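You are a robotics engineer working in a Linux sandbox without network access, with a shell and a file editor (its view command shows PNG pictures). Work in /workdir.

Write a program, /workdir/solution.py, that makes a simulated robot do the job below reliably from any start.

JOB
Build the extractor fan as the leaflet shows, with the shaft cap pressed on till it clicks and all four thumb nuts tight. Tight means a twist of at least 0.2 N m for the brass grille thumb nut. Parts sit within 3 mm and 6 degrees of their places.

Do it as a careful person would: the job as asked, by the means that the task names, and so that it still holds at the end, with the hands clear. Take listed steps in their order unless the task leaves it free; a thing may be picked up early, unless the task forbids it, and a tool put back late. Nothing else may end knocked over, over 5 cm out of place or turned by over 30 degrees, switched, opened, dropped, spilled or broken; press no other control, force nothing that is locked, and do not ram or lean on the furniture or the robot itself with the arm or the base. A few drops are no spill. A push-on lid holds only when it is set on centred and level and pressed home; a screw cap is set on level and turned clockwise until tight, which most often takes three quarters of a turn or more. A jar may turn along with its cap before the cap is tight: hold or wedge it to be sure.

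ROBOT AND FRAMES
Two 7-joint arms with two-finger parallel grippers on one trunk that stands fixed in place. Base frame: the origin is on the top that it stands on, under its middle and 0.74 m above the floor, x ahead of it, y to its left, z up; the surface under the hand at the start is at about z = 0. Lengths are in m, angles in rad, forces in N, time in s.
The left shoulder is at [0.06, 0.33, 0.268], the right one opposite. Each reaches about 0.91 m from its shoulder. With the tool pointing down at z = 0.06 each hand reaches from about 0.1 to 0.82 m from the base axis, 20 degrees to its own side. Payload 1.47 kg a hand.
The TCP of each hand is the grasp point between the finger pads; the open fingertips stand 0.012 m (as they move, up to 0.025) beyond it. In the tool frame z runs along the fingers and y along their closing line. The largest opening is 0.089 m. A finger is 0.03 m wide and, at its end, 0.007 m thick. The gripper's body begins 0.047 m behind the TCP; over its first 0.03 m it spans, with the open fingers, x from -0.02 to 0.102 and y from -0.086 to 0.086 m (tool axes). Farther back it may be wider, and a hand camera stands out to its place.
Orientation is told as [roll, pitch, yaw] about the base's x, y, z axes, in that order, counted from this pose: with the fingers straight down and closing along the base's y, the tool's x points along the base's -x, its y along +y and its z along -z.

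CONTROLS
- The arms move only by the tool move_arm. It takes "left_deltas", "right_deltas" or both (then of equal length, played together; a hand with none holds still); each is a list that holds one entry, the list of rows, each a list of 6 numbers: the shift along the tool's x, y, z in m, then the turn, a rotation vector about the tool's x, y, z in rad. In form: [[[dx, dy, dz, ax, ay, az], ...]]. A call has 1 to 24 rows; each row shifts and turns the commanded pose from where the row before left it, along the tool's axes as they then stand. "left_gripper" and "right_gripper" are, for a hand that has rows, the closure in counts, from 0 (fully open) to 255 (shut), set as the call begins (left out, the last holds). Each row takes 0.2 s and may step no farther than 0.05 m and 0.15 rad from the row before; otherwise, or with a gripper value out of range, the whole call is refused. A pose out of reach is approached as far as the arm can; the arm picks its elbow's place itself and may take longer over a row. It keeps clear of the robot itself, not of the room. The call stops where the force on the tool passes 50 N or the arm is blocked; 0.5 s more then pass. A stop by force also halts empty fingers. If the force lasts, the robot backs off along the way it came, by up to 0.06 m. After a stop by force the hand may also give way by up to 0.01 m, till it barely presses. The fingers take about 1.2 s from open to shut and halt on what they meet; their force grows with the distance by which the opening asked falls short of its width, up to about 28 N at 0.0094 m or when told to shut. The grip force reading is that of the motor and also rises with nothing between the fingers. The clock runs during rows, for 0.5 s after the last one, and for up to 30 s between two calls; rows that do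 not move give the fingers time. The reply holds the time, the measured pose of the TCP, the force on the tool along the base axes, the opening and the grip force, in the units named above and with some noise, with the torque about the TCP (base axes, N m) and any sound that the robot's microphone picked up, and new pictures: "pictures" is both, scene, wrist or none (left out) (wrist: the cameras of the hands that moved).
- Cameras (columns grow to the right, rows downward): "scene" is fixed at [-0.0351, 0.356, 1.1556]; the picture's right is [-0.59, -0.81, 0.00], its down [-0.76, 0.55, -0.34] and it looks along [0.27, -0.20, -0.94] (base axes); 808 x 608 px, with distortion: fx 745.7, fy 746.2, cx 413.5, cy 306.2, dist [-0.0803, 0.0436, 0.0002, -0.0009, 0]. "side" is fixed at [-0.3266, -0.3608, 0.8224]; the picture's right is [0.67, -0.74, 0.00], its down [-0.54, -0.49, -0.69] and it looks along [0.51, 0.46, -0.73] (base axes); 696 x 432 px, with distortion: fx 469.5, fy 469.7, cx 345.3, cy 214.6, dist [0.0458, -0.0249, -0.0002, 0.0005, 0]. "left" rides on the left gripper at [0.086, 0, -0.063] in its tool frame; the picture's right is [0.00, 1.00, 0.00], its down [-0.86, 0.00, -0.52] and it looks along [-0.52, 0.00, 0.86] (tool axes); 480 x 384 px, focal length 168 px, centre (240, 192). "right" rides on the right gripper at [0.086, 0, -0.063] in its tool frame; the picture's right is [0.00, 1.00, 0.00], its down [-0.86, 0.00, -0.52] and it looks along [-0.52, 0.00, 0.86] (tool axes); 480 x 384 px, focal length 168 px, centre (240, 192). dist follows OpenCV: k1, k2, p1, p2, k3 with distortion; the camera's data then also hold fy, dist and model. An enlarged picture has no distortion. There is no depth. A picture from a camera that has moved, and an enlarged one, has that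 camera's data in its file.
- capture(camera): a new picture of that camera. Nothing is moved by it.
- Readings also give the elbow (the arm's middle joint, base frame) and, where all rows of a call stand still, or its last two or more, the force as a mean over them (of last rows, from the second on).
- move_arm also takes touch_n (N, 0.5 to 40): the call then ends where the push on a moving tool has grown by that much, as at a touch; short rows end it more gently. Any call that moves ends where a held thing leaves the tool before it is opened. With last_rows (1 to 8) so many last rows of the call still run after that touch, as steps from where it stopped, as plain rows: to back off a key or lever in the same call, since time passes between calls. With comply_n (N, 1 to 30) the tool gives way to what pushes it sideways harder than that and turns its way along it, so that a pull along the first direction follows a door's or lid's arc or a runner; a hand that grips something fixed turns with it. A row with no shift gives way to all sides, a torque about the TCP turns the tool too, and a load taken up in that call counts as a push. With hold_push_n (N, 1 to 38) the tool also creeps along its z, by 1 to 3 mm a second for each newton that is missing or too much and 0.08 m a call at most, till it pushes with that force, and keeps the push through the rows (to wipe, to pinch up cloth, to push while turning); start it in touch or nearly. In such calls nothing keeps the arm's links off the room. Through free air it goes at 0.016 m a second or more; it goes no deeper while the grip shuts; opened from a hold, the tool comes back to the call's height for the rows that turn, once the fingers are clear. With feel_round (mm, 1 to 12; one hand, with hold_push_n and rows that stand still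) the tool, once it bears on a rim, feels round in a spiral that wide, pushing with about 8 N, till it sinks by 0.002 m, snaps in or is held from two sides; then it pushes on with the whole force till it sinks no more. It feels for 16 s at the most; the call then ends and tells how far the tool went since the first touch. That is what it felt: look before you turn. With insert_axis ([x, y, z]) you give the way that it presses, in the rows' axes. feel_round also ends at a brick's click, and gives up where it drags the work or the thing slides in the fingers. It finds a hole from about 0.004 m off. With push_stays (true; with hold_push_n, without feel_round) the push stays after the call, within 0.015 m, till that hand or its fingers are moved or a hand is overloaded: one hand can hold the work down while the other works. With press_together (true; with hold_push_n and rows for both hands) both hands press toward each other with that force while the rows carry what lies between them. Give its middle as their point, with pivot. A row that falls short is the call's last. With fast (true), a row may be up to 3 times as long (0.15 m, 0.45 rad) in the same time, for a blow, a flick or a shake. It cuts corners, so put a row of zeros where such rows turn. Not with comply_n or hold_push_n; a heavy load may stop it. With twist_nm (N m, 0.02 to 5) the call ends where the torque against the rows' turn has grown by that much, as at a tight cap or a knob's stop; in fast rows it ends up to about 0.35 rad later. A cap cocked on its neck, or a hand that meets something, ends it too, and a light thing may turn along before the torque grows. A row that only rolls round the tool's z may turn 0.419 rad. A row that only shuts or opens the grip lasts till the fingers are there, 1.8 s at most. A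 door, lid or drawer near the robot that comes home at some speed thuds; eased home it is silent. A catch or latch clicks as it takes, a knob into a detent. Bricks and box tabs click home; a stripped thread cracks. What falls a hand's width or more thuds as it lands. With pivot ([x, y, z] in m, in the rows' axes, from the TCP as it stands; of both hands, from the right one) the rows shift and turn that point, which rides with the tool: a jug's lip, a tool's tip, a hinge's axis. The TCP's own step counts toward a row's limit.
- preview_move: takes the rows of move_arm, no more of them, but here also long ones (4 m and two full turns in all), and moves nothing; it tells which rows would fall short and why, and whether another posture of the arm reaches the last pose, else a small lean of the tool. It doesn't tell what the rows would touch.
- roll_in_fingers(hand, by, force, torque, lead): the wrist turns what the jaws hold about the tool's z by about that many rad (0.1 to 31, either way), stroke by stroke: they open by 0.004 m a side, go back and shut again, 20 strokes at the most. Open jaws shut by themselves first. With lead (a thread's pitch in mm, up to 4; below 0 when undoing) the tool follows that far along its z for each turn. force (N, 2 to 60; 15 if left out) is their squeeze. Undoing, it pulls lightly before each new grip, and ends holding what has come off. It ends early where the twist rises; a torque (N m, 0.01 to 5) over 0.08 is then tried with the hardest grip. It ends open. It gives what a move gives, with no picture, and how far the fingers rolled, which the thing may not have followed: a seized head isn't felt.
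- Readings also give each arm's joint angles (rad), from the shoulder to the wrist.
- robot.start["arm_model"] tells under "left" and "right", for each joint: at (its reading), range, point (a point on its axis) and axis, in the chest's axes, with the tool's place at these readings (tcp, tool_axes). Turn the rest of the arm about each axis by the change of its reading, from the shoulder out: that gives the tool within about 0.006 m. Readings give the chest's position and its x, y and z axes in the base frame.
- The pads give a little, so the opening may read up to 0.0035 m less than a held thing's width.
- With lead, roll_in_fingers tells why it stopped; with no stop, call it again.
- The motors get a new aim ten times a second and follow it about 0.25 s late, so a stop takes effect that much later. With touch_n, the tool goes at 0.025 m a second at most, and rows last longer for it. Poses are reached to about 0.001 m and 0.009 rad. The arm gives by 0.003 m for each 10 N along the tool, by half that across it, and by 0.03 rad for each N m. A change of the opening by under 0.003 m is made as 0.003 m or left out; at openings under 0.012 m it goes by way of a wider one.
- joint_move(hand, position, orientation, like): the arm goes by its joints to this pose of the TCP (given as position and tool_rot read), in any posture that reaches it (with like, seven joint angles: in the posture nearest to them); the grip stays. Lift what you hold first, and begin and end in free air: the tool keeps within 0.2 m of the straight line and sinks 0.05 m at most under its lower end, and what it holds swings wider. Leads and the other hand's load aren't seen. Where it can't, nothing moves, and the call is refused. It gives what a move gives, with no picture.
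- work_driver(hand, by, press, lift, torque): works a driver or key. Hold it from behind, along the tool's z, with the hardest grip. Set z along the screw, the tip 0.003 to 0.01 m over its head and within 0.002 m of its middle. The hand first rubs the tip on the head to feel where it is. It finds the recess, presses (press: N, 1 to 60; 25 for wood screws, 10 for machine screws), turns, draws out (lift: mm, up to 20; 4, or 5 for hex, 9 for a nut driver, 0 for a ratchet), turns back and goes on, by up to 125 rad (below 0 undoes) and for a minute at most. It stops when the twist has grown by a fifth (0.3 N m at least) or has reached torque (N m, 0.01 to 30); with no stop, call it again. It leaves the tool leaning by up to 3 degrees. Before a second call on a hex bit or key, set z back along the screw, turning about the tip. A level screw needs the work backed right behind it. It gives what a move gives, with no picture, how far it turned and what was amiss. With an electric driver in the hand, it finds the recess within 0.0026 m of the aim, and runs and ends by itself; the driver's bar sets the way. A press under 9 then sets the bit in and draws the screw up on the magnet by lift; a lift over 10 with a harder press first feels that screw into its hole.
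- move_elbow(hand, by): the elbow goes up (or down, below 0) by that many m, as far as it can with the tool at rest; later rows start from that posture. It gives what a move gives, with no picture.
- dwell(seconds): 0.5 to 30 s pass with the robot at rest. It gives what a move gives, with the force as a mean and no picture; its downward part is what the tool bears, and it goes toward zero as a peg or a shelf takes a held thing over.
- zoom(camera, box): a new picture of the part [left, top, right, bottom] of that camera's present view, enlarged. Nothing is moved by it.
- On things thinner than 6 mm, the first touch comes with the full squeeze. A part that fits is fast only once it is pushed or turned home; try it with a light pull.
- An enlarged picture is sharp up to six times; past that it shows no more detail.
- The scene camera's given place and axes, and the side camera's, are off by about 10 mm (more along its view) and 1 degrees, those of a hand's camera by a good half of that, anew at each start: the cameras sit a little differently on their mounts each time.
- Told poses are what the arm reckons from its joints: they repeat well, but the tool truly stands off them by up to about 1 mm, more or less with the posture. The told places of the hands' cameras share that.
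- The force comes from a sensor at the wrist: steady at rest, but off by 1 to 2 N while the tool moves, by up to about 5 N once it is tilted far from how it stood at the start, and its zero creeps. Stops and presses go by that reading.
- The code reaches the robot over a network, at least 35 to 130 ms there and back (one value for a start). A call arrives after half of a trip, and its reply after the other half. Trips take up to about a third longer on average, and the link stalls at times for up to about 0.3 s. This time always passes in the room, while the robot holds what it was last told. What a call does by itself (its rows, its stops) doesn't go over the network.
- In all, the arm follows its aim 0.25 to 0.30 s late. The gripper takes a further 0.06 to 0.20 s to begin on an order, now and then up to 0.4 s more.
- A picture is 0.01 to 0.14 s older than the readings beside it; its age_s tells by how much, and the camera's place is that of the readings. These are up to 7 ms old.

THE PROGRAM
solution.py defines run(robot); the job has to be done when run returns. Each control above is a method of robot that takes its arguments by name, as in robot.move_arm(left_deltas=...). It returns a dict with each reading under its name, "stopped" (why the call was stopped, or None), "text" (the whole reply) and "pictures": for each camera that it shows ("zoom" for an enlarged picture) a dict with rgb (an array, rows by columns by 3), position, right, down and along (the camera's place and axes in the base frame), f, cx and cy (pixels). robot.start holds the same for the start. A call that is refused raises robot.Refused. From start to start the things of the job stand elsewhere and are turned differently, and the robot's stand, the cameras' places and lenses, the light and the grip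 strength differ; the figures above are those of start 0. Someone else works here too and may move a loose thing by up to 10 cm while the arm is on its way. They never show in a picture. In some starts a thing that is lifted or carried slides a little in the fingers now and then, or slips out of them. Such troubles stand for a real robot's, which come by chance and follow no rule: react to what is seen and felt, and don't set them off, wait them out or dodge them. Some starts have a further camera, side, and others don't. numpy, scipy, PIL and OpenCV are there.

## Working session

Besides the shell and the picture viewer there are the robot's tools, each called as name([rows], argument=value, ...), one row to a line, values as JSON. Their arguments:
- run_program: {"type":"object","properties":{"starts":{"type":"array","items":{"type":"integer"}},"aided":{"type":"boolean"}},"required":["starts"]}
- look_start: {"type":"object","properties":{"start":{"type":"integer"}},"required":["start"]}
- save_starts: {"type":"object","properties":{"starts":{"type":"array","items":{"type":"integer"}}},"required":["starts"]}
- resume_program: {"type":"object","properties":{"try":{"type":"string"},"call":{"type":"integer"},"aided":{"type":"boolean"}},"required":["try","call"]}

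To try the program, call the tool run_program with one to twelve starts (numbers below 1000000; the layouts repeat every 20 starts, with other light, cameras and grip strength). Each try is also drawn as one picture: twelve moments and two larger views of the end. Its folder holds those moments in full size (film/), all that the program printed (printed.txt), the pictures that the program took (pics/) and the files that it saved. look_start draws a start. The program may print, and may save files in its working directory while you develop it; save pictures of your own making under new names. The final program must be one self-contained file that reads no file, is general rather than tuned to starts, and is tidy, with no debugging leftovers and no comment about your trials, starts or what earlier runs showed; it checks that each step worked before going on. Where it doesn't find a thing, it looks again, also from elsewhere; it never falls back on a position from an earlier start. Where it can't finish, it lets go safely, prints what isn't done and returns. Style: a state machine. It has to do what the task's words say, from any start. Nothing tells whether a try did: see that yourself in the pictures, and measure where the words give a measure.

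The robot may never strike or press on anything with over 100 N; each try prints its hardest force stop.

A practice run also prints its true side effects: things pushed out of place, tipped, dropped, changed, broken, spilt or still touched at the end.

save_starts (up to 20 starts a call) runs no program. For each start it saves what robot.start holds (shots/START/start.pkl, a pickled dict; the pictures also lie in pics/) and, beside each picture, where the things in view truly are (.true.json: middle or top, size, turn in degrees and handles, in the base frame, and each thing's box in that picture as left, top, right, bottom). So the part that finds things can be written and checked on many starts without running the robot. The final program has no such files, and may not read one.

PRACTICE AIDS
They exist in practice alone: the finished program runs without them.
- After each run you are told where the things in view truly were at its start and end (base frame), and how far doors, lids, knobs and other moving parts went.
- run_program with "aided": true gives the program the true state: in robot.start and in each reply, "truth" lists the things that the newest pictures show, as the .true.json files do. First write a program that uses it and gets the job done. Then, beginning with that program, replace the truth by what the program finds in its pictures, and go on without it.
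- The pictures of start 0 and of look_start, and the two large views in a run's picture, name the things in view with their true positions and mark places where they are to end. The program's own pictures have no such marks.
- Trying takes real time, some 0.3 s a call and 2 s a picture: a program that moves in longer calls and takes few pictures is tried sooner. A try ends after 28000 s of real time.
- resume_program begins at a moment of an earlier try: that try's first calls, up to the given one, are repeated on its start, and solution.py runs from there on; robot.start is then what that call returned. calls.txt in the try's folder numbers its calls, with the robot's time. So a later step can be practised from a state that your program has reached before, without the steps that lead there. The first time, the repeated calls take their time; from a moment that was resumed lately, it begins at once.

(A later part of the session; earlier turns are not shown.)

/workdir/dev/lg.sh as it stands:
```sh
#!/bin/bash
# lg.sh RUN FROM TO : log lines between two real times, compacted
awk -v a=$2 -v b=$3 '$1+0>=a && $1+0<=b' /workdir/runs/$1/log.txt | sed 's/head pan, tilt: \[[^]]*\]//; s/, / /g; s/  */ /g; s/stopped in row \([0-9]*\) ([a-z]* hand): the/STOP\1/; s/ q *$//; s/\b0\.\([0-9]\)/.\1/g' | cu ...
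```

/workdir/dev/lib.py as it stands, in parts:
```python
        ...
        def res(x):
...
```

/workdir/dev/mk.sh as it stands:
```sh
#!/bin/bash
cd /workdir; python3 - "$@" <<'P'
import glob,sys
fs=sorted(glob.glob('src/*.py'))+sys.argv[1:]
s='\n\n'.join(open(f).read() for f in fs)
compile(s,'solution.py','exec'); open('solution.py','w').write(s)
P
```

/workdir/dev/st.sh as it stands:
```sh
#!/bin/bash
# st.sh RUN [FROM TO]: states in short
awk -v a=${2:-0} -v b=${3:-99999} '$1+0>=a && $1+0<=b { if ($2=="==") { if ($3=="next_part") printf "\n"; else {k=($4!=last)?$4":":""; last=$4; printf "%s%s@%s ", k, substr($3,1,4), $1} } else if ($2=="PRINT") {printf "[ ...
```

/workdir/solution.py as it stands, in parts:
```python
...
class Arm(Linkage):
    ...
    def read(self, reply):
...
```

```bash
cd /workdir; dev/st.sh 026_start1013 0 9000 300; T=$(grep "grille does not show" runs/026_start1013/log.txt | head -1 | awk '{print $1}'); dev/lg.sh 026_start1013 $((T-40)) $((T+40)) 200 | head -50
```

```text
sleeve:find@2134 appr@2310 find@2313 appr@2379 appr@2384 grip@2392 set_@2411 find@2444 appr@2450 grip@2454 fit@2473 chec@2613 
grille:find@2614 appr@2617 grip@2618 [GRIP: the grille does not show between the fingers] reco@2636 find@2641 appr@2652 grip@2653 fit@2668 chec@2779 
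nut:find@2780 appr@2789 grip@2791 fit@2810 chec@2839 scre@2840 chec@3391 
find@3392 appr@3400 grip@3402 fit@3419 chec@3444 scre@3446 chec@3872 
find@3873 appr@3889 grip@3894 fit@3912 chec@4001 scre@4003 chec@4533 
find@4534 appr@4549 grip@4553 fit@4570 chec@4597 scre@4598 chec@5003 
None:with@5004 [The fan is built.] 

 2596 #95 1112.6 mo r [.338 -.0469 .1333] [-.005 -.002 -3.131] F [-1.9 -.6 8.8] T .02 w .0118
 2606 #96 1113.8 mo r [.3377 -.0469 .1333] [-.004 -.002 -3.131] F [-.5 .4 -.5] T .01 w .0118
 2606 push right .1309 10 -> .1333
 2612 #97 1115.1 mo r [.3377 -.0469 .1333] [-.004 -.002 -3.131] F [-.3 .4 -.9] T .01 w .0252
 2613 #98 1116.3 mo r [.3374 -.0468 .2161] [-.005 -.002 -3.131] F [-.2 .6 -.9] T .01 w .0252
 2613 == check sleeve t=1116.3 call=98
 2613 fit see_on_fan sleeve[ .3392 -.0459 .0619] t0.00 y-1.56 s0.95 moved [.3 .6 1.3] no truth
 2614 fit fit_from thing[.2806 .0113 .0093] t0.00 y0.01 s0.87 moved [.4 .3 .3] 
 2614 fit fit_from thing[.2806 .0113 .0093] t0.00 y0.01 s0.87 moved [.3 .5 .3] 
 2614 see_on_fan right (sleeve[ .3387 -.0465 .0606] t0.00 y-1.56) -> sleeve[ .3392 -.0459 .0619] t0.00 y-1.56
 2614 == next_part sleeve t=1116.3 call=100
 2614 == find grille t=1116.3 call=100
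 2615 #101 1118.0 mo r [.3376 -.0464 .2162] [-.004 -.002 -3.131] F [-.3 .4 -.8] T .01 w .0462
 2617 #102 1119.7 jo r [.3803 -.2915 .1402] [-.005 -.003 -3.139] F [.0 .8 -.8] T .01 w .0462 q [.1 -.4 -.0 2.7 .0 .8 .1]
 2617 pick right grille[ .3802 -.2908 .009 ] t0.00 y-.00 pitch .0 pinch [ 0. 0. 18.4] True
 2617 == approach grille t=1119.7 call=102
 2618 refit right grille[ .3802 -.2908 .009 ] t0.00 y-.00 -> grille[ .3803 -.2893 .009 ] t0.00 y0.00
 2618 pick right grille[ .3803 -.2893 .009 ] t0.00 y0.00 pitch .0 pinch [ 0. 0. 18.4] True
 2618 == grip grille t=1119.7 call=104
 2619 #105 1120.9 mo r [.3792 -.2884 .1411] [.007 -.002 -3.14] F [-.1 .5 -.6] T .01 w .0462
 2622 #106 1124.6 mo r [.3816 -.2888 .0647] [-.005 .004 -3.138] F [-.2 .5 -.6] T .02 w .0462
 2623 fit grip grille[ .3805 -.2892 .0095] t0.00 y0.00 s0.88 moved [.2 .1 .5] no truth
 2624 #108 1126.3 mo r [.38 -.2898 .0405] [.004 .005 -3.14] F [.0 .5 -1.1] T .01 w .0462
 2624 touch right P[ .3805 -.2892 .0409] -> .0000
 2630 #109 1127.7 mo r [.3804 -.2899 .0406] [.003 .005 3.137] F [-.8 .5 -.1] T .05 w .034
 2634 #110 1129.0 mo r [.38 -.29 .1773] [.004 .007 3.136] F [-.4 .3 -1.3] T .01 w .0 q STOP5 held thing left the tool; the commanded pose is now the measured one
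 2635 #111 1129.8 mo r [.38 -.2901 .2127] [.004 .007 3.136] F [-.2 .6 -.4] T .02 w .0
 2636 fit_held v grille[ .3803 -.2902 .1816] t0.01 y-.01 P[ .38 -.2901 .2127] .0000 -> None
 2636 in hand False [0. 0. 0.] [0. 0. 0.] no truth
 2636 !! Setback('the grille does not show between the fingers')
 2636 PRINT GRIP: the grille does not show between the fingers
 2636 == recover grille t=1129.8 call=112
 2638 fit_held v grille[ .3803 -.2902 .1816] t0.01 y-.01 P[ .38 -.2901 .2127] .0000 -> None
 2638 in hand False [0. 0. 0.] [0. 0. 0.] no truth
 2640 #114 1132.5 mo r [.38 -.2901 .2123] [.003 .005 3.136] F [-.4 .7 -.6] T .02 w .0
 2641 #115 1133.9 mo r [.38 -.2901 .2122] [.003 .005 3.136] F [-.4 .7 -.5] T .01 w .03
 2641 == find grille t=1133.9 call=115
 2642 #116 1134.9 jo r [.3773 -.2887 .2589] [-.004 .002 -3.138] F [-.2 .4 -1.0] T .01 w .03 q [.1 -.5 .0 2.4 .0 1.2 .1]
 2644 recognise grille [ .3749 -.2852 .0045] grille[ .381 -.2886 .0092] t0.00 y-.01 s0.96 no truth
 2649 #120 1138.9 mo r [.3775 -.2888 .2588] [-.004 .002 -3.138] F [-.1 .5 -.8] T .01 w .0459
 2652 #121 1141.5 jo r [.381 -.2885 .1404] [-.003 .001 -1.583] F [-.3 .7 -.5] T .01 w .0459 q [.1 -.4 -.0 2.7 -.0 .8 -1.4]
 2652 pick right grille[ .381 -.2886 .009 ] t0.00 y-.01 pitch .0 pinch [ 0. 0. 18.4] True
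 2652 == approach grille t=1141.5 call=121
 2653 refit right grille[ .381 -.2886 .009 ] t0.00 y-.01 -> grille[ .3809 -.2888 .009 ] t0.00 y-.01
 2653 pick right grille[ .3809 -.2888 .009 ] t0.00 y-.01 pitch .0 pinch [ 0. 0. 18.4] True
 2653 == grip grille t=1141.5 call=123
 2654 #124 1142.8 mo r [.381 -.2886 .1404] [-.003 .001 -1.585] F [-.3 .8 -.6] T .01 w .0459
 2657 #125 1146.5 mo r [.3805 -.2889 .0658] [.007 -.003 -1.585] F [.1 .7 -.6] T .02 w .0459
 2658 fit grip grille[ .3809 -.2886 .0097] t0.00 y-.01 s0.91 moved [-0. .2 .7] no truth
 2659 #127 1148.2 mo r [.3813 -.289 .041] [-.003 -.007 -1.584] F [-.5 .8 -.9] T .01 w .0459
```

```bash
cd /workdir
grep -n "def fit_held" -A48 src/35_find.py src/30_vision.py | cut -d- -f3- | head -70
```

```text
src/35_find.py:187:def fit_held(view, held, tool, opening):
    """A part between the fingers, where it may have slid, as the view shows it; or None."""
    kind = held.kind
    if kind.gives:
        held = squashed(held, tool, opening)
    free = leeway((0.0008, 0.0003, 0.0001 if kind.gives else 0.0008), (0.01, 0.03, 0.04), tool.R)
    best = fit_edges([view], held, free, 0.002)
    if best.score < kind.score - (0.1 if kind.gives else 0):
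        pinch = held.pose.out(Z * kind.pinch)
        free = leeway((0.003, 0.0005, 0.003), (0.02, 0.15, 0.1), tool.R)
        for x, z, swing in itertools.product((-1, 0, 1), repeat=3):
            slid = held.pose.turned(0.3 * swing * tool.R[:, 1], pinch)
            fit = fit_edges([view], held.at(slid.shifted(0.005 * tool.R @ (x, 0, z))), free, 0.003)
            if fit.score - 0.03 > best.score:
                best = fit
    return kind.at(best.thing.pose) if best.score > kind.score - 0.15 else None
```

```bash
cd /workdir; dev/mk.sh dev/hook.py dev/drive.py; cp solution.py /tmp/solution_027.py; python3 -c "import ast;ast.parse(open('solution.py').read())"
```

```text
(no output)
```

run_program(starts=[2000,2001,2002,2005,2006,2008,2009,2011,2012,2013,2016,2017])

```text
start 2000: the program ran to its end; ended at 1242 s after 859 calls; force stops 0; side effects: none; picture: runs/027_start2000/film.png
truly, at the start (base frame, m): red draft flap middle [0.405, 0.37, 0.02], turned -90.0 degrees; fan motor middle [0.399, 0.61, 0.045], turned -29.0 degrees; yellow impeller middle [0.41, 0.06, 0.022], turned -90.0 degrees; white fan grille middle [0.38, -0.09, 0.019], turned -90.0 degrees; rubber grommet middle [0.302, 0.359, 0.015], turned -55.0 degrees; cream spacer sleeve middle [0.26, 0.44, 0.045], turned -90.0 degrees; rubber grommet middle [0.101, 0.087, 0.006], turned -125.0 degrees; cream spacer sleeve middle [0.19, 0.44, 0.045], turned -90.0 degrees; rubber grommet middle [0.461, 0.268, 0.015], turned 124.0 degrees; cream spacer sleeve middle [0.26, -0.02, 0.045], turned -90.0 degrees; rubber grommet middle [0.148, 0.084, 0.015], turned 80.0 degrees; cream spacer sleeve middle [0.19, -0.02, 0.045], turned -90.0 degrees; green shaft cap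 middle [0.193, -0.29, 0.008], turned 93.0 degrees; brass grille thumb nut middle [0.237, -0.068, 0.016], turned -54.0 degrees; brass grille thumb nut middle [0.209, -0.137, 0.016], turned 109.0 degrees; fan leaflet middle [0.587, 0.21, 0.133], turned -90.0 degrees
truly, at the end (base frame, m): red draft flap middle [0.282, 0.21, 0.03], turned -90.0 degrees; fan motor middle [0.281, 0.211, 0.082], turned 0.0 degrees; yellow impeller middle [0.281, 0.211, 0.1], turned -90.0 degrees; white fan grille middle [0.28, 0.21, 0.143], turned -91.0 degrees; rubber grommet middle [0.223, 0.153, 0.051], turned -44.0 degrees; cream spacer sleeve middle [0.223, 0.269, 0.097], turned -63.0 degrees; rubber grommet middle [0.224, 0.268, 0.051], turned -147.0 degrees; cream spacer sleeve middle [0.338, 0.152, 0.097], turned -92.0 degrees; rubber grommet middle [0.339, 0.152, 0.051], turned 114.0 degrees; cream spacer sleeve middle [0.339, 0.268, 0.097], turned -94.0 degrees; rubber grommet middle [0.34, 0.268, 0.051], turned 61.0 degrees; cream spacer sleeve middle [0.222, 0.152, 0.097], turned -94.0 degrees; green shaft cap middle [0.281, 0.211, 0.121], turned 94.0 degrees; brass grille thumb nut middle [0.223, 0.269, 0.145], turned -107.0 degrees; brass grille thumb nut middle [0.338, 0.152, 0.145], turned 132.0 degrees; brass grille thumb nut middle [0.339, 0.268, 0.145], turned -72.0 degrees
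[1242] The fan is built.
real 3400 sim 1241.6

start 2001: the program ran to its end; ended at 1365 s after 996 calls; force stops 0; side effects: none; picture: runs/027_start2001/film.png
truly, at the start (base frame, m): red draft flap middle [0.405, 0.37, 0.02], turned -90.0 degrees; fan motor middle [0.465, 0.524, 0.047], turned -105.0 degrees; yellow impeller middle [0.41, 0.06, 0.022], turned -90.0 degrees; white fan grille middle [0.389, -0.127, 0.019], turned -74.0 degrees; rubber grommet middle [0.31, 0.42, 0.015], turned 83.0 degrees; cream spacer sleeve middle [0.26, 0.44, 0.045], turned -90.0 degrees; rubber grommet middle [0.211, 0.402, 0.015], turned -69.0 degrees; cream spacer sleeve middle [0.19, 0.44, 0.045], turned -90.0 degrees; rubber grommet middle [0.271, 0.389, 0.015], turned 132.0 degrees; cream spacer sleeve middle [0.26, -0.02, 0.045], turned -90.0 degrees; rubber grommet middle [0.254, 0.014, 0.015], turned 112.0 degrees; cream spacer sleeve middle [0.19, -0.02, 0.045], turned -90.0 degrees; green shaft cap middle [0.224, -0.213, 0.008], turned -180.0 degrees; brass grille thumb nut middle [0.106, 0.579, 0.007], turned -58.0 degrees; brass grille thumb nut middle [0.131, 0.449, 0.007], turned -13.0 degrees; brass grille thumb nut middle [0.222, -0.163, 0.016], turned 133.0 degrees
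truly, at the end (base frame, m): red draft flap middle [0.282, 0.209, 0.03], turned -91.0 degrees; fan motor middle [0.28, 0.21, 0.082], turned -90.0 degrees; yellow impeller middle [0.28, 0.209, 0.1], turned -90.0 degrees; white fan grille middle [0.281, 0.21, 0.143], turned -90.0 degrees; rubber grommet middle [0.339, 0.268, 0.051], turned 86.0 degrees; cream spacer sleeve middle [0.223, 0.151, 0.097], turned -87.0 degrees; rubber grommet middle [0.339, 0.151, 0.051], turned -85.0 degrees; cream spacer sleeve middle [0.222, 0.268, 0.097], turned -93.0 degrees; rubber grommet middle [0.224, 0.151, 0.051], turned 77.0 degrees; cream spacer sleeve middle [0.338, 0.267, 0.097], turned -86.0 degrees; rubber grommet middle [0.223, 0.267, 0.051], turned -136.0 degrees; cream spacer sleeve middle [0.339, 0.151, 0.097], turned -86.0 degrees; green shaft cap middle [0.28, 0.21, 0.121], turned -174.0 degrees; brass grille thumb nut middle [0.339, 0.268, 0.145], turned -77.0 degrees; brass grille thumb nut middle [0.223, 0.267, 0.145], turned 34.0 degrees; brass grille thumb nut middle [0.223, 0.151, 0.145], turned -174.0 degrees
[595] FIT: the left arm was stopped on its way: stopped (left hand): the held thing left the tool; the commanded pos
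[1365] The fan is built.
real 3615 sim 1364.8

start 2002: the program ran to its end; ended at 1306 s after 939 calls; force stops 0; side effects: none; picture: runs/027_start2002/film.png
truly, at the start (base frame, m): red draft flap middle [0.455, 0.22, 0.02], turned -90.0 degrees; fan motor middle [0.337, 0.449, 0.047], turned -114.0 degrees; yellow impeller middle [0.473, -0.139, 0.022], turned 97.0 degrees; white fan grille middle [0.463, -0.319, 0.019], turned -20.0 degrees; rubber grommet middle [0.326, 0.26, 0.015], turned 105.0 degrees; cream spacer sleeve middle [0.31, 0.29, 0.045], turned -90.0 degrees; rubber grommet middle [0.196, 0.267, 0.015], turned 121.0 degrees; cream spacer sleeve middle [0.24, 0.29, 0.045], turned -90.0 degrees; rubber grommet middle [0.366, -0.074, 0.015], turned 149.0 degrees; cream spacer sleeve middle [0.31, -0.17, 0.045], turned -90.0 degrees; rubber grommet middle [0.137, 0.223, 0.006], turned 113.0 degrees; cream spacer sleeve middle [0.24, -0.17, 0.045], turned -90.0 degrees; green shaft cap middle [0.293, -0.325, 0.017], turned 61.0 degrees; brass grille thumb nut middle [0.239, 0.325, 0.016], turned 176.0 degrees; brass grille thumb nut middle [0.208, 0.429, 0.016], turned 72.0 degrees; brass grille thumb nut middle [0.293, -0.286, 0.016], turned 5.0 degrees
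truly, at the end (base frame, m): red draft flap middle [0.33, 0.061, 0.03], turned -90.0 degrees; fan motor middle [0.329, 0.061, 0.082], turned -90.0 degrees; yellow impeller middle [0.329, 0.061, 0.1], turned 95.0 degrees; white fan grille middle [0.33, 0.061, 0.143], turned 0.0 degrees; rubber grommet middle [0.272, 0.003, 0.051], turned 97.0 degrees; cream spacer sleeve middle [0.272, 0.119, 0.097], turned -94.0 degrees; rubber grommet middle [0.272, 0.118, 0.051], turned 126.0 degrees; cream spacer sleeve middle [0.387, 0.003, 0.097], turned -93.0 degrees; rubber grommet middle [0.387, 0.118, 0.051], turned 135.0 degrees; cream spacer sleeve middle [0.388, 0.119, 0.097], turned -31.0 degrees; rubber grommet middle [0.388, 0.002, 0.051], turned 93.0 degrees; cream spacer sleeve middle [0.271, 0.003, 0.097], turned -94.0 degrees; green shaft cap middle [0.329, 0.061, 0.121], turned 60.0 degrees; brass grille thumb nut middle [0.387, 0.002, 0.145], turned 159.0 degrees; brass grille thumb nut middle [0.272, 0.119, 0.145], turned 53.0 degrees; brass grille thumb nut middle [0.388, 0.118, 0.145], turned 49.0 degrees
[1306] The fan is built.
real 3761 sim 1305.5

start 2005: the program ran to its end; ended at 1243 s after 898 calls; force stops 0; side effects: none; picture: runs/027_start2005/film.png
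truly, at the start (base frame, m): red draft flap middle [0.455, 0.27, 0.02], turned -90.0 degrees; fan motor middle [0.537, 0.415, 0.045], turned 17.0 degrees; yellow impeller middle [0.46, -0.04, 0.022], turned -90.0 degrees; white fan grille middle [0.507, -0.199, 0.019], turned -84.0 degrees; rubber grommet middle [0.498, 0.193, 0.015], turned 139.0 degrees; cream spacer sleeve middle [0.31, 0.34, 0.045], turned -90.0 degrees; rubber grommet middle [0.182, 0.251, 0.006], turned -15.0 degrees; cream spacer sleeve middle [0.24, 0.34, 0.045], turned -90.0 degrees; rubber grommet middle [0.342, -0.055, 0.015], turned -70.0 degrees; cream spacer sleeve middle [0.31, -0.12, 0.045], turned -90.0 degrees; rubber grommet middle [0.249, -0.079, 0.015], turned 40.0 degrees; cream spacer sleeve middle [0.24, -0.12, 0.045], turned -90.0 degrees; green shaft cap middle [0.316, -0.33, 0.008], turned 20.0 degrees; brass grille thumb nut middle [0.169, 0.338, 0.007], turned -174.0 degrees; brass grille thumb nut middle [0.312, 0.514, 0.007], turned 149.0 degrees; brass grille thumb nut middle [0.318, -0.262, 0.016], turned 119.0 degrees
truly, at the end (base frame, m): red draft flap middle [0.331, 0.109, 0.03], turned -90.0 degrees; fan motor middle [0.331, 0.11, 0.082], turned 0.0 degrees; yellow impeller middle [0.331, 0.109, 0.1], turned -82.0 degrees; white fan grille middle [0.331, 0.109, 0.143], turned -90.0 degrees; rubber grommet middle [0.388, 0.167, 0.051], turned 142.0 degrees; cream spacer sleeve middle [0.273, 0.167, 0.097], turned -93.0 degrees; rubber grommet middle [0.389, 0.051, 0.051], turned -25.0 degrees; cream spacer sleeve middle [0.388, 0.051, 0.097], turned -92.0 degrees; rubber grommet middle [0.273, 0.051, 0.051], turned -78.0 degrees; cream spacer sleeve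 middle [0.388, 0.167, 0.097], turned -94.0 degrees; rubber grommet middle [0.273, 0.167, 0.051], turned 37.0 degrees; cream spacer sleeve middle [0.272, 0.051, 0.097], turned -91.0 degrees; green shaft cap middle [0.331, 0.11, 0.121], turned 22.0 degrees; brass grille thumb nut middle [0.389, 0.051, 0.145], turned 169.0 degrees; brass grille thumb nut middle [0.273, 0.051, 0.145], turned 134.0 degrees; brass grille thumb nut middle [0.389, 0.167, 0.145], turned 162.0 degrees
[1243] The fan is built.
real 3427 sim 1242.6

start 2006: the program ran to its end; ended at 2825 s after 1675 calls; force stops 0; side effects: none; picture: runs/027_start2006/film.png
truly, at the start (base frame, m): red draft flap middle [0.405, 0.27, 0.02], turned -90.0 degrees; fan motor middle [0.447, 0.445, 0.047], turned -121.0 degrees; yellow impeller middle [0.41, -0.04, 0.022], turned -90.0 degrees; white fan grille middle [0.431, -0.192, 0.019], turned 89.0 degrees; rubber grommet middle [0.312, 0.287, 0.015], turned 163.0 degrees; cream spacer sleeve middle [0.26, 0.34, 0.045], turned -90.0 degrees; rubber grommet middle [0.048, 0.229, 0.006], turned -38.0 degrees; cream spacer sleeve middle [0.19, 0.34, 0.045], turned -90.0 degrees; rubber grommet middle [0.33, -0.092, 0.015], turned 93.0 degrees; cream spacer sleeve middle [0.26, -0.12, 0.045], turned -90.0 degrees; rubber grommet middle [0.146, -0.033, 0.015], turned -14.0 degrees; cream spacer sleeve middle [0.19, -0.12, 0.045], turned -90.0 degrees; green shaft cap middle [0.266, -0.321, 0.009], turned -1.0 degrees; brass grille thumb nut middle [0.229, 0.458, 0.016], turned -118.0 degrees; brass grille thumb nut middle [0.18, 0.481, 0.016], turned 21.0 degrees; brass grille thumb nut middle [0.26, -0.2, 0.016], turned -90.0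 degrees
truly, at the end (base frame, m): red draft flap middle [0.281, 0.11, 0.03], turned -91.0 degrees; fan motor middle [0.281, 0.11, 0.082], turned -91.0 degrees; yellow impeller middle [0.281, 0.11, 0.1], turned -91.0 degrees; white fan grille middle [0.281, 0.111, 0.143], turned 89.0 degrees; rubber grommet middle [0.339, 0.167, 0.051], turned 148.0 degrees; cream spacer sleeve middle [0.222, 0.053, 0.097], turned -95.0 degrees; rubber grommet middle [0.338, 0.051, 0.051], turned -14.0 degrees; cream spacer sleeve middle [0.337, 0.052, 0.097], turned -89.0 degrees; rubber grommet middle [0.222, 0.157, 0.051], turned 69.0 degrees; cream spacer sleeve middle [0.339, 0.168, 0.097], turned -94.0 degrees; rubber grommet middle [0.222, 0.053, 0.051], turned -29.0 degrees; cream spacer sleeve middle [0.223, 0.169, 0.097], turned -94.0 degrees; green shaft cap middle [0.281, 0.11, 0.121], turned -61.0 degrees; brass grille thumb nut middle [0.222, 0.053, 0.145], turned -145.0 degrees; brass grille thumb nut middle [0.223, 0.169, 0.145], turned -3.0 degrees; brass grille thumb nut middle [0.339, 0.167, 0.145], turned -108.0 degrees
[372] CHECK: the grommet is not in its place
[1317] FIND: there is no way to take the grommet
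[1560] FIND: there is no way to take the grommet
[1592] FIND: there is no way to take the grommet
[1642] FIND: there is no way to take the grommet
[2825] The fan is built.
real 6425 sim 2824.7

start 2008: the program ran to its end; ended at 1520 s after 1071 calls; force stops 0; side effects: none; picture: runs/027_start2008/film.png
truly, at the start (base frame, m): red draft flap middle [0.405, 0.27, 0.02], turned -90.0 degrees; fan motor middle [0.421, 0.461, 0.047], turned -25.0 degrees; yellow impeller middle [0.41, -0.04, 0.022], turned -90.0 degrees; white fan grille middle [0.456, -0.22, 0.019], turned 142.0 degrees; rubber grommet middle [0.448, 0.088, 0.015], turned -144.0 degrees; cream spacer sleeve middle [0.26, 0.34, 0.045], turned -90.0 degrees; rubber grommet middle [0.11, 0.215, 0.006], turned 54.0 degrees; cream spacer sleeve middle [0.19, 0.34, 0.045], turned -90.0 degrees; rubber grommet middle [0.338, -0.047, 0.015], turned -87.0 degrees; cream spacer sleeve middle [0.26, -0.12, 0.045], turned -90.0 degrees; rubber grommet middle [0.136, 0.252, 0.009], turned -95.0 degrees; cream spacer sleeve middle [0.19, -0.12, 0.045], turned -90.0 degrees; green shaft cap middle [0.267, -0.317, 0.008], turned 11.0 degrees; brass grille thumb nut middle [0.179, 0.477, 0.016], turned -97.0 degrees; brass grille thumb nut middle [0.229, -0.155, 0.016], turned 85.0 degrees; brass grille thumb nut middle [0.131, -0.165, 0.007], turned 173.0 degrees
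truly, at the end (base frame, m): red draft flap middle [0.281, 0.109, 0.03], turned -90.0 degrees; fan motor middle [0.282, 0.11, 0.082], turned 0.0 degrees; yellow impeller middle [0.282, 0.11, 0.1], turned -91.0 degrees; white fan grille middle [0.28, 0.109, 0.143], turned 179.0 degrees; rubber grommet middle [0.34, 0.167, 0.051], turned -152.0 degrees; cream spacer sleeve middle [0.223, 0.168, 0.097], turned -93.0 degrees; rubber grommet middle [0.224, 0.168, 0.051], turned 58.0 degrees; cream spacer sleeve middle [0.338, 0.052, 0.097], turned -79.0 degrees; rubber grommet middle [0.223, 0.052, 0.051], turned -83.0 degrees; cream spacer sleeve middle [0.339, 0.167, 0.097], turned -88.0 degrees; rubber grommet middle [0.339, 0.051, 0.051], turned 146.0 degrees; cream spacer sleeve middle [0.223, 0.052, 0.097], turned -85.0 degrees; green shaft cap middle [0.282, 0.11, 0.121], turned 9.0 degrees; brass grille thumb nut middle [0.223, 0.052, 0.145], turned 50.0 degrees; brass grille thumb nut middle [0.339, 0.051, 0.145], turned 77.0 degrees; brass grille thumb nut middle [0.339, 0.167, 0.145], turned 65.0 degrees
[403] GRIP: the right hand was stopped: stopped in row 1 (right hand): the force on the tool changed by as much as w
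[414] GRIP: the right hand was stopped: stopped in row 1 (right hand): the force on the tool changed by as much as w
[446] SET_DOWN: the right arm was stopped on its way: stopped (right hand): the held thing left the tool; the comman
[1520] The fan is built.
real 4149 sim 1520.1

start 2009: the program ran to its end; ended at 1266 s after 916 calls; force stops 0; side effects: none; picture: runs/027_start2009/film.png
truly, at the start (base frame, m): red draft flap middle [0.377, 0.33, 0.02], turned -176.0 degrees; fan motor middle [0.391, 0.47, 0.047], turned 97.0 degrees; yellow impeller middle [0.41, -0.04, 0.022], turned -90.0 degrees; white fan grille middle [0.415, -0.229, 0.019], turned 123.0 degrees; rubber grommet middle [0.464, 0.172, 0.015], turned 177.0 degrees; cream spacer sleeve middle [0.26, 0.34, 0.045], turned -90.0 degrees; rubber grommet middle [0.227, 0.26, 0.015], turned 18.0 degrees; cream spacer sleeve middle [0.19, 0.34, 0.045], turned -90.0 degrees; rubber grommet middle [0.435, 0.057, 0.015], turned 100.0 degrees; cream spacer sleeve middle [0.26, -0.12, 0.045], turned -90.0 degrees; rubber grommet middle [0.1, -0.069, 0.006], turned 27.0 degrees; cream spacer sleeve middle [0.19, -0.12, 0.045], turned -90.0 degrees; green shaft cap middle [0.244, -0.37, 0.008], turned 173.0 degrees; brass grille thumb nut middle [0.199, 0.468, 0.016], turned 107.0 degrees; brass grille thumb nut middle [0.254, 0.435, 0.016], turned 87.0 degrees; brass grille thumb nut middle [0.249, -0.289, 0.012], turned 22.0 degrees
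truly, at the end (base frame, m): red draft flap middle [0.281, 0.11, 0.03], turned 89.0 degrees; fan motor middle [0.281, 0.11, 0.082], turned 89.0 degrees; yellow impeller middle [0.281, 0.11, 0.1], turned -82.0 degrees; white fan grille middle [0.281, 0.11, 0.143], turned 89.0 degrees; rubber grommet middle [0.34, 0.167, 0.051], turned 178.0 degrees; cream spacer sleeve middle [0.223, 0.168, 0.097], turned -4.0 degrees; rubber grommet middle [0.339, 0.051, 0.051], turned 15.0 degrees; cream spacer sleeve middle [0.338, 0.051, 0.097], turned -88.0 degrees; rubber grommet middle [0.222, 0.052, 0.051], turned 93.0 degrees; cream spacer sleeve middle [0.339, 0.167, 0.097], turned -92.0 degrees; rubber grommet middle [0.224, 0.168, 0.051], turned -8.0 degrees; cream spacer sleeve middle [0.222, 0.053, 0.097], turned -92.0 degrees; green shaft cap middle [0.281, 0.11, 0.121], turned 172.0 degrees; brass grille thumb nut middle [0.222, 0.052, 0.145], turned 97.0 degrees; brass grille thumb nut middle [0.339, 0.167, 0.145], turned 72.0 degrees; brass grille thumb nut middle [0.223, 0.168, 0.145], turned 63.0 degrees
[1266] The fan is built.
real 3453 sim 1265.8

start 2011: the program ran to its end; ended at 461 s after 308 calls; force stops 0; side effects: none; picture: runs/027_start2011/film.png
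truly, at the start (base frame, m): red draft flap middle [0.405, 0.17, 0.02], turned -90.0 degrees; fan motor middle [0.446, 0.318, 0.047], turned 180.0 degrees; yellow impeller middle [0.41, -0.14, 0.022], turned -90.0 degrees; white fan grille middle [0.42, -0.346, 0.019], turned 104.0 degrees; rubber grommet middle [0.334, 0.158, 0.015], turned -164.0 degrees; cream spacer sleeve middle [0.26, 0.24, 0.045], turned -90.0 degrees; rubber grommet middle [0.055, 0.16, 0.006], turned -172.0 degrees; cream spacer sleeve middle [0.19, 0.24, 0.045], turned -90.0 degrees; rubber grommet middle [0.304, -0.201, 0.015], turned 123.0 degrees; cream spacer sleeve middle [0.26, -0.22, 0.045], turned -90.0 degrees; rubber grommet middle [0.232, -0.125, 0.015], turned -47.0 degrees; cream spacer sleeve middle [0.19, -0.22, 0.045], turned -90.0 degrees; green shaft cap middle [0.267, -0.393, 0.008], turned 173.0 degrees; brass grille thumb nut middle [0.196, 0.408, 0.011], turned 62.0 degrees; brass grille thumb nut middle [0.101, 0.239, 0.007], turned 93.0 degrees; brass grille thumb nut middle [0.255, -0.338, 0.016], turned -10.0 degrees
truly, at the end (base frame, m): red draft flap middle [0.405, 0.17, 0.02], turned -90.0 degrees; fan motor middle [0.446, 0.318, 0.047], turned 180.0 degrees; yellow impeller middle [0.41, -0.14, 0.022], turned -90.0 degrees; white fan grille middle [0.42, -0.346, 0.019], turned 104.0 degrees; rubber grommet middle [0.334, 0.158, 0.015], turned -164.0 degrees; cream spacer sleeve middle [0.26, 0.24, 0.045], turned -90.0 degrees; rubber grommet middle [0.055, 0.16, 0.006], turned -172.0 degrees; cream spacer sleeve middle [0.19, 0.24, 0.045], turned -90.0 degrees; rubber grommet middle [0.304, -0.201, 0.015], turned 123.0 degrees; cream spacer sleeve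 middle [0.26, -0.22, 0.045], turned -90.0 degrees; rubber grommet middle [0.232, -0.125, 0.015], turned -47.0 degrees; cream spacer sleeve middle [0.19, -0.22, 0.045], turned -90.0 degrees; green shaft cap middle [0.267, -0.393, 0.008], turned 173.0 degrees; brass grille thumb nut middle [0.196, 0.408, 0.011], turned 62.0 degrees; brass grille thumb nut middle [0.101, 0.239, 0.007], turned 93.0 degrees; brass grille thumb nut middle [0.255, -0.338, 0.016], turned -10.0 degrees
[36] SET_UP: the right camera does not show the frame
[78] SET_UP: the right camera does not show the frame
[118] SET_UP: the right camera does not show the frame
[163] SET_UP: the right camera does not show the frame
[204] SET_UP: the right camera does not show the frame
[247] SET_UP: the right camera does not show the frame
[286] SET_UP: the right camera does not show the frame
[328] SET_UP: the right camera does not show the frame
[371] SET_UP: the right camera does not show the frame
[415] SET_UP: the right camera does not show the frame
[457] SET_UP: the right camera does not show the frame
[461] Not fitted: flap x1, grommet x4, motor x1, impeller x1, cap x1, sleeve x4, grille x1, nut x4
real 717 sim 461.3

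start 2012: the program ran to its end; ended at 1260 s after 885 calls; force stops 0; side effects: none; picture: runs/027_start2012/film.png
truly, at the start (base frame, m): red draft flap middle [0.455, 0.32, 0.02], turned -90.0 degrees; fan motor middle [0.521, 0.504, 0.047], turned -2.0 degrees; yellow impeller middle [0.46, 0.01, 0.022], turned -90.0 degrees; white fan grille middle [0.459, -0.164, 0.019], turned -72.0 degrees; rubber grommet middle [0.374, 0.324, 0.015], turned -94.0 degrees; cream spacer sleeve middle [0.31, 0.39, 0.045], turned -90.0 degrees; rubber grommet middle [0.226, 0.291, 0.015], turned 125.0 degrees; cream spacer sleeve middle [0.24, 0.39, 0.045], turned -90.0 degrees; rubber grommet middle [0.323, -0.027, 0.015], turned -13.0 degrees; cream spacer sleeve middle [0.31, -0.07, 0.045], turned -90.0 degrees; rubber grommet middle [0.101, 0.031, 0.006], turned 91.0 degrees; cream spacer sleeve middle [0.24, -0.07, 0.045], turned -90.0 degrees; green shaft cap middle [0.298, -0.211, 0.017], turned -171.0 degrees; brass grille thumb nut middle [0.186, 0.511, 0.009], turned -24.0 degrees; brass grille thumb nut middle [0.3, -0.124, 0.016], turned 31.0 degrees; brass grille thumb nut middle [0.251, -0.206, 0.016], turned -113.0 degrees
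truly, at the end (base frame, m): red draft flap middle [0.33, 0.159, 0.03], turned -90.0 degrees; fan motor middle [0.331, 0.16, 0.082], turned 0.0 degrees; yellow impeller middle [0.331, 0.159, 0.1], turned -82.0 degrees; white fan grille middle [0.33, 0.16, 0.143], turned -1.0 degrees; rubber grommet middle [0.388, 0.217, 0.051], turned -97.0 degrees; cream spacer sleeve middle [0.271, 0.103, 0.097], turned -91.0 degrees; rubber grommet middle [0.273, 0.218, 0.051], turned 101.0 degrees; cream spacer sleeve middle [0.387, 0.102, 0.097], turned -91.0 degrees; rubber grommet middle [0.272, 0.103, 0.051], turned -17.0 degrees; cream spacer sleeve middle [0.388, 0.218, 0.097], turned -92.0 degrees; rubber grommet middle [0.388, 0.102, 0.051], turned 94.0 degrees; cream spacer sleeve middle [0.272, 0.219, 0.097], turned -92.0 degrees; green shaft cap middle [0.331, 0.16, 0.121], turned -171.0 degrees; brass grille thumb nut middle [0.387, 0.101, 0.145], turned -11.0 degrees; brass grille thumb nut middle [0.272, 0.218, 0.145], turned -47.0 degrees; brass grille thumb nut middle [0.388, 0.217, 0.145], turned 12.0 degrees
[1260] The fan is built.
real 3539 sim 1259.9

start 2013: the program ran to its end; ended at 1321 s after 931 calls; force stops 0; side effects: none; picture: runs/027_start2013/film.png
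truly, at the start (base frame, m): red draft flap middle [0.405, 0.17, 0.02], turned -90.0 degrees; fan motor middle [0.439, 0.336, 0.047], turned 102.0 degrees; yellow impeller middle [0.41, -0.14, 0.022], turned -90.0 degrees; white fan grille middle [0.38, -0.29, 0.019], turned -90.0 degrees; rubber grommet middle [0.286, 0.209, 0.015], turned -25.0 degrees; cream spacer sleeve middle [0.26, 0.24, 0.045], turned -90.0 degrees; rubber grommet middle [0.196, 0.178, 0.015], turned 11.0 degrees; cream spacer sleeve middle [0.19, 0.24, 0.045], turned -90.0 degrees; rubber grommet middle [0.425, -0.057, 0.015], turned -145.0 degrees; cream spacer sleeve middle [0.26, -0.22, 0.045], turned -90.0 degrees; rubber grommet middle [0.251, -0.19, 0.015], turned -10.0 degrees; cream spacer sleeve middle [0.19, -0.22, 0.045], turned -90.0 degrees; green shaft cap middle [0.251, -0.335, 0.017], turned -2.0 degrees; brass grille thumb nut middle [0.205, 0.371, 0.016], turned -11.0 degrees; brass grille thumb nut middle [0.224, 0.298, 0.016], turned 35.0 degrees; brass grille thumb nut middle [0.23, -0.299, 0.016], turned -5.0 degrees
truly, at the end (base frame, m): red draft flap middle [0.282, 0.01, 0.03], turned -90.0 degrees; fan motor middle [0.281, 0.01, 0.082], turned 90.0 degrees; yellow impeller middle [0.282, 0.009, 0.1], turned -82.0 degrees; white fan grille middle [0.281, 0.01, 0.143], turned -90.0 degrees; rubber grommet middle [0.224, -0.048, 0.051], turned -18.0 degrees; cream spacer sleeve middle [0.223, -0.048, 0.097], turned -86.0 degrees; rubber grommet middle [0.223, 0.068, 0.051], turned -58.0 degrees; cream spacer sleeve middle [0.339, -0.048, 0.097], turned -92.0 degrees; rubber grommet middle [0.339, 0.067, 0.051], turned -157.0 degrees; cream spacer sleeve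 middle [0.339, 0.068, 0.097], turned -89.0 degrees; rubber grommet middle [0.339, -0.049, 0.051], turned -17.0 degrees; cream spacer sleeve middle [0.223, 0.068, 0.097], turned -87.0 degrees; green shaft cap middle [0.281, 0.01, 0.121], turned -1.0 degrees; brass grille thumb nut middle [0.223, 0.068, 0.145], turned -44.0 degrees; brass grille thumb nut middle [0.223, -0.048, 0.145], turned -1.0 degrees; brass grille thumb nut middle [0.339, 0.068, 0.145], turned -22.0 degrees
[1321] The fan is built.
real 4003 sim 1320.8

start 2016: the program ran to its end; ended at 1357 s after 958 calls; force stops 0; side effects: none; picture: runs/027_start2016/film.png
truly, at the start (base frame, m): red draft flap middle [0.455, 0.32, 0.02], turned -90.0 degrees; fan motor middle [0.534, 0.495, 0.045], turned 131.0 degrees; yellow impeller middle [0.46, 0.01, 0.022], turned -90.0 degrees; white fan grille middle [0.427, -0.176, 0.019], turned -93.0 degrees; rubber grommet middle [0.382, 0.331, 0.015], turned -67.0 degrees; cream spacer sleeve middle [0.31, 0.39, 0.045], turned -90.0 degrees; rubber grommet middle [0.172, 0.04, 0.006], turned 156.0 degrees; cream spacer sleeve middle [0.24, 0.39, 0.045], turned -90.0 degrees; rubber grommet middle [0.315, -0.039, 0.015], turned 71.0 degrees; cream spacer sleeve middle [0.31, -0.07, 0.045], turned -90.0 degrees; rubber grommet middle [0.287, -0.007, 0.015], turned 11.0 degrees; cream spacer sleeve middle [0.24, -0.07, 0.045], turned -90.0 degrees; green shaft cap middle [0.224, -0.318, 0.008], turned -98.0 degrees; brass grille thumb nut middle [0.311, 0.439, 0.016], turned 105.0 degrees; brass grille thumb nut middle [0.224, 0.548, 0.016], turned 26.0 degrees; brass grille thumb nut middle [0.301, -0.197, 0.016], turned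 138.0 degrees
truly, at the end (base frame, m): red draft flap middle [0.33, 0.159, 0.03], turned -90.0 degrees; fan motor middle [0.331, 0.16, 0.082], turned 90.0 degrees; yellow impeller middle [0.331, 0.16, 0.1], turned -91.0 degrees; white fan grille middle [0.331, 0.16, 0.143], turned 0.0 degrees; rubber grommet middle [0.389, 0.217, 0.051], turned -72.0 degrees; cream spacer sleeve middle [0.273, 0.102, 0.097], turned -67.0 degrees; rubber grommet middle [0.274, 0.218, 0.051], turned -146.0 degrees; cream spacer sleeve middle [0.388, 0.101, 0.097], turned -94.0 degrees; rubber grommet middle [0.389, 0.101, 0.051], turned 84.0 degrees; cream spacer sleeve middle [0.389, 0.217, 0.097], turned -91.0 degrees; rubber grommet middle [0.273, 0.102, 0.051], turned 19.0 degrees; cream spacer sleeve middle [0.273, 0.217, 0.097], turned -32.0 degrees; green shaft cap middle [0.331, 0.16, 0.121], turned -106.0 degrees; brass grille thumb nut middle [0.272, 0.102, 0.145], turned 78.0 degrees; brass grille thumb nut middle [0.273, 0.218, 0.145], turned 1.0 degrees; brass grille thumb nut middle [0.389, 0.217, 0.145], turned 120.0 degrees
[437] GRIP: the motor does not show between the fingers
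[1357] The fan is built.
real 3996 sim 1356.9

start 2017: the program ran to its end; ended at 1299 s after 952 calls; force stops 0; side effects: none; picture: runs/027_start2017/film.png
truly, at the start (base frame, m): red draft flap middle [0.405, 0.32, 0.02], turned -90.0 degrees; fan motor middle [0.378, 0.569, 0.043], turned 155.0 degrees; yellow impeller middle [0.41, 0.01, 0.022], turned -90.0 degrees; white fan grille middle [0.424, -0.145, 0.019], turned 175.0 degrees; rubber grommet middle [0.429, 0.095, 0.015], turned 159.0 degrees; cream spacer sleeve middle [0.26, 0.39, 0.045], turned -90.0 degrees; rubber grommet middle [0.167, 0.315, 0.015], turned -20.0 degrees; cream spacer sleeve middle [0.19, 0.39, 0.045], turned -90.0 degrees; rubber grommet middle [0.301, 0.341, 0.015], turned -166.0 degrees; cream spacer sleeve middle [0.26, -0.07, 0.045], turned -90.0 degrees; rubber grommet middle [0.097, 0.016, 0.006], turned 138.0 degrees; cream spacer sleeve middle [0.19, -0.07, 0.045], turned -90.0 degrees; green shaft cap middle [0.238, -0.131, 0.017], turned 2.0 degrees; brass grille thumb nut middle [0.198, 0.534, 0.016], turned -153.0 degrees; brass grille thumb nut middle [0.147, 0.407, 0.016], turned -12.0 degrees; brass grille thumb nut middle [0.239, -0.284, 0.007], turned 66.0 degrees
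truly, at the end (base frame, m): red draft flap middle [0.281, 0.16, 0.03], turned -93.0 degrees; fan motor middle [0.28, 0.159, 0.082], turned 179.0 degrees; yellow impeller middle [0.28, 0.159, 0.1], turned -83.0 degrees; white fan grille middle [0.28, 0.16, 0.143], turned 179.0 degrees; rubber grommet middle [0.339, 0.217, 0.051], turned 160.0 degrees; cream spacer sleeve middle [0.222, 0.219, 0.097], turned -85.0 degrees; rubber grommet middle [0.338, 0.101, 0.051], turned 7.0 degrees; cream spacer sleeve middle [0.337, 0.101, 0.097], turned -88.0 degrees; rubber grommet middle [0.222, 0.102, 0.051], turned -112.0 degrees; cream spacer sleeve middle [0.338, 0.217, 0.097], turned -86.0 degrees; rubber grommet middle [0.223, 0.219, 0.051], turned 170.0 degrees; cream spacer sleeve middle [0.221, 0.102, 0.097], turned -87.0 degrees; green shaft cap middle [0.28, 0.159, 0.121], turned 1.0 degrees; brass grille thumb nut middle [0.339, 0.217, 0.145], turned -173.0 degrees; brass grille thumb nut middle [0.338, 0.101, 0.145], turned -53.0 degrees; brass grille thumb nut middle [0.223, 0.218, 0.145], turned 2.0 degrees
[1299] The fan is built.
real 3850 sim 1299.2
```

```bash
cd /workdir
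dev/lg.sh 027_start2011 0 110 160 | head -40; grep -n "def find_frame" -A75 src/30_vision.py | cut -d- -f2-
```

```text
 0 == set_up None t=0 call=0
 3 #1 2.1 jo l [.3081 .0149 .2191] [.003 -.003 .003] F [.0 -.3 .1] T .0 w .0888 q [.9 -.2 .0 2.3 .0 1.1 -2.2]
 8 #3 4.9 jo l [.298 .0321 .2688] [-.004 -.002 1.052] F [-.2 -.3 .3] T .0 w .0888 q [.9 -.3 .0 2.2 .0 1.2 -1.2]
 11 #5 7.7 jo l [.278 .0324 .2192] [.002 .0 2.094] F [-.1 .0 .0] T .0 w .0888 q [.9 -.3 .0 2.4 .0 1.1 -.1]
 15 #7 10.5 jo l [.268 .0149 .2688] [.002 .003 3.142] F [-.1 -.1 -.1] T -.01 w .0888 q [1.0 -.3 -.0 2.3 -.0 1.2 1.0]
 19 #9 13.2 jo l [.2782 -.0025 .219] [-.002 .002 -2.096] F [-.1 -.2 .2] T .01 w .0888 q [1.0 -.2 -.0 2.3 -.0 1.1 2.0]
 22 #11 15.8 jo l [.2984 -.0025 .2688] [.0 -.003 -1.045] F [-.1 -.2 -.3] T .0 w .0888 q [.2 -.3 .7 2.2 .2 1.2 2.9]
 27 #14 19.3 jo l [.4583 .474 .4774] [.022 -.092 .07] F [-.2 -.2 .1] T .0 w .0888 q [-.4 -.2 .1 1.5 .0 1.7 2.9]
 30 #15 21.8 jo r [.2904 .0282 .269] [.002 .002 1.047] F [.1 .1 -.2] T -.01 w .0888 q [.2 -.2 .7 2.1 .2 1.2 3.0]
 34 #17 24.4 jo r [.2702 .0274 .2188] [-.002 .0 2.094] F [.3 .2 -.3] T -.01 w .0888 q [1.1 -.2 -.0 2.3 -.0 1.1 2.1]
 37 #19 27.2 jo r [.2604 .0101 .2695] [-.004 .002 -3.138] F [.0 .1 -.5] T .0 w .0888 q [1.0 -.3 .0 2.2 .0 1.2 1.0]
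 41 #21 29.9 jo r [.2706 -.007 .2192] [-.002 -.002 -2.094] F [.0 .1 -.1] T .01 w .0888 q [1.0 -.3 -.0 2.3 -.0 1.1 -.1]
 45 #23 32.7 jo r [.2905 -.007 .2695] [.002 .002 -1.043] F [.2 .0 -.4] T -.01 w .0888 q [1.0 -.3 -.0 2.2 -.0 1.2 -1.1]
 50 #25 35.5 jo r [.3004 .0103 .2183] [-.004 .002 .002] F [.2 -.2 -.2] T .0 w .0888 q [1.0 -.2 -.0 2.2 -.0 1.1 -2.2]
 52 !! Setback('the right camera does not show the frame')
 52 PRINT SET_UP: the right camera does not show the frame
 52 == recover None t=35.5 call=26
 53 #27 37.0 mo r [.3003 .0102 .2186] [-.004 .001 -.001] F [.2 -.1 -.2] T -.01 w .0888
 53 == set_up None t=37.0 call=27
 57 #28 40.7 jo r [.459 -.4744 .4766] [.077 -.054 -1.312] F [.2 .3 -.1] T -.01 w .0888 q [-.3 -.2 -.0 1.5 -.0 1.7 -2.2]
 60 #29 43.2 jo l [.299 -.002 .2692] [-.002 .0 -1.042] F [-.2 .0 .1] T .0 w .0888 q [.2 -.3 .7 2.2 .2 1.2 2.9]
 64 #31 45.8 jo l [.2787 -.0017 .2185] [.0 .0 -2.099] F [.1 -.2 .1] T -.01 w .0888 q [1.0 -.2 -.0 2.3 -.0 1.1 2.0]
 70 #33 49.3 jo l [.2674 .0146 .2692] [.004 .004 -3.14] F [.0 -.1 .2] T -.01 w .0888 q [1.0 -.3 -.0 2.3 -.0 1.2 1.0]
 75 #35 52.1 jo l [.2781 .0321 .2186] [.004 -.002 2.091] F [-.2 -.2 .1] T .0 w .0888 q [.9 -.3 .0 2.4 .0 1.1 -.1]
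 82 #37 54.9 jo l [.2984 .0324 .269] [.0 .003 1.044] F [.1 -.1 .1] T .0 w .0888 q [.9 -.3 .0 2.2 .0 1.2 -1.2]
 89 #39 57.7 jo l [.3084 .0146 .2191] [.0 .0 -.003] F [-.1 -.3 .1] T .01 w .0888 q [.9 -.2 -.0 2.3 -.0 1.1 -2.2]
 96 #42 61.1 jo l [.4576 .4752 .4775] [-.071 -.058 1.262] F [-.3 -.1 .1] T .0 w .0888 q [-.3 -.2 -.0 1.5 -.0 1.7 -2.2]
 99 #43 64.2 jo r [.3007 .0105 .2198] [.0 .0 -.005] F [.2 .2 -.2] T -.01 w .0888 q [.9 -.2 .0 2.2 .0 1.1 -2.2]
 103 #45 67.1 jo r [.2906 -.0073 .2694] [.0 .007 -1.047] F [.2 .1 -.1] T .01 w .0888 q [.9 -.3 .0 2.2 .0 1.2 -1.2]
 108 #47 70.0 jo r [.2704 -.0074 .2193] [.002 -.002 -2.096] F [.1 .3 -.3] T .0 w .0888 q [1.0 -.3 .0 2.3 .0 1.1 -.1]
150:def find_frame(view):
    """Searches a whole picture for the frame's plate and bore, and fits the best guesses."""
    cell, level = 0.003, MAT_TOP + PLATE_TOP
    grid = np.stack(np.meshgrid(np.arange(0, 0.75, cell), np.arange(-0.6, 0.6, cell), [level],
                                indexing="ij"), -1)[:, :, 0]
    seen = view.shows(grid.reshape(-1, 3)).reshape(grid.shape[:2])
    grey = cv2.GaussianBlur(np.log(sample(view.tone, view.project(grid)).sum(2) + 30), (0, 0), 1.3)
    dx, dy = np.gradient(grey)
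    lie = (dx + 1j * dy) ** 2 / (dx ** 2 + dy ** 2 + 0.04 ** 2) * seen
    guesses = []
    for yaw in np.radians(np.arange(-40, 50, 10)):
        edges = np.vstack([e for solid in FRAME.solids[:2] for e in solid.edges(None, cell)])
        edges = edges[edges[:, 2] > PLATE_TOP - 0.001].reshape(-1, 3) @ turn(Z * yaw).T
        stencil = np.zeros((75, 75), complex)
        stencil[tuple(np.round(edges[::2, :2].T / cell).astype(int) + 37)] = \
            -(edges[1::2, 0] + 1j * edges[1::2, 1]) ** 2
        match = sum(cv2.filter2D(part(lie), -1, part(stencil)) for part in (np.real, np.imag))
        for peak in np.argwhere(match == cv2.dilate(match, np.ones((21, 21)))):
            guesses.append((match[tuple(peak)], grid[tuple(peak)] - Z * PLATE_TOP, yaw))
    guesses.sort(key=lambda guess: -guess[0])
    free = leeway(0.015, (0.02, 0.02, 0.1))
    fits = [fit_edges([view], Thing(FRAME, upright(p, yaw)), free, 0.007)
            for _, p, yaw in guesses[:6]]
    return max(fits, key=lambda fit: fit.score * min(1, view.share_shown(fit.thing) / 0.7))


def calibrate(sightings, mount):
    """The camera's true mount and the frame's pose, from (view, fit of the frame) pairs."""
    slack = leeway(0.0004, 0.0015) ** 2
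    first = sightings[0][1].thing.pose

    def unpack(x):
        return mount @ Pose(x[:3], turn(x[3:6])), upright((x[6], x[7], MAT_TOP), x[8])

    def misses(x):
        mounted, frame = unpack(x)
        found = [x[:6] / 0.02]
        for view, fit in sightings:
            seen = fit.thing.at(view.camera @ (view.told @ mounted).inv() @ frame)
            miss = np.r_[seen.middle - fit.thing.middle, turn_of(seen.pose.R @ fit.thing.pose.R.T)]
            found.append(np.linalg.solve(np.linalg.cholesky(fit.spread + slack), miss))
        return np.concatenate(found)

    result = least_squares(misses, np.r_[np.zeros(6), first.p[:2], first.yaw], loss="soft_l1")
    return (*unpack(result.x), float(np.sqrt(np.mean(result.fun ** 2))))
```

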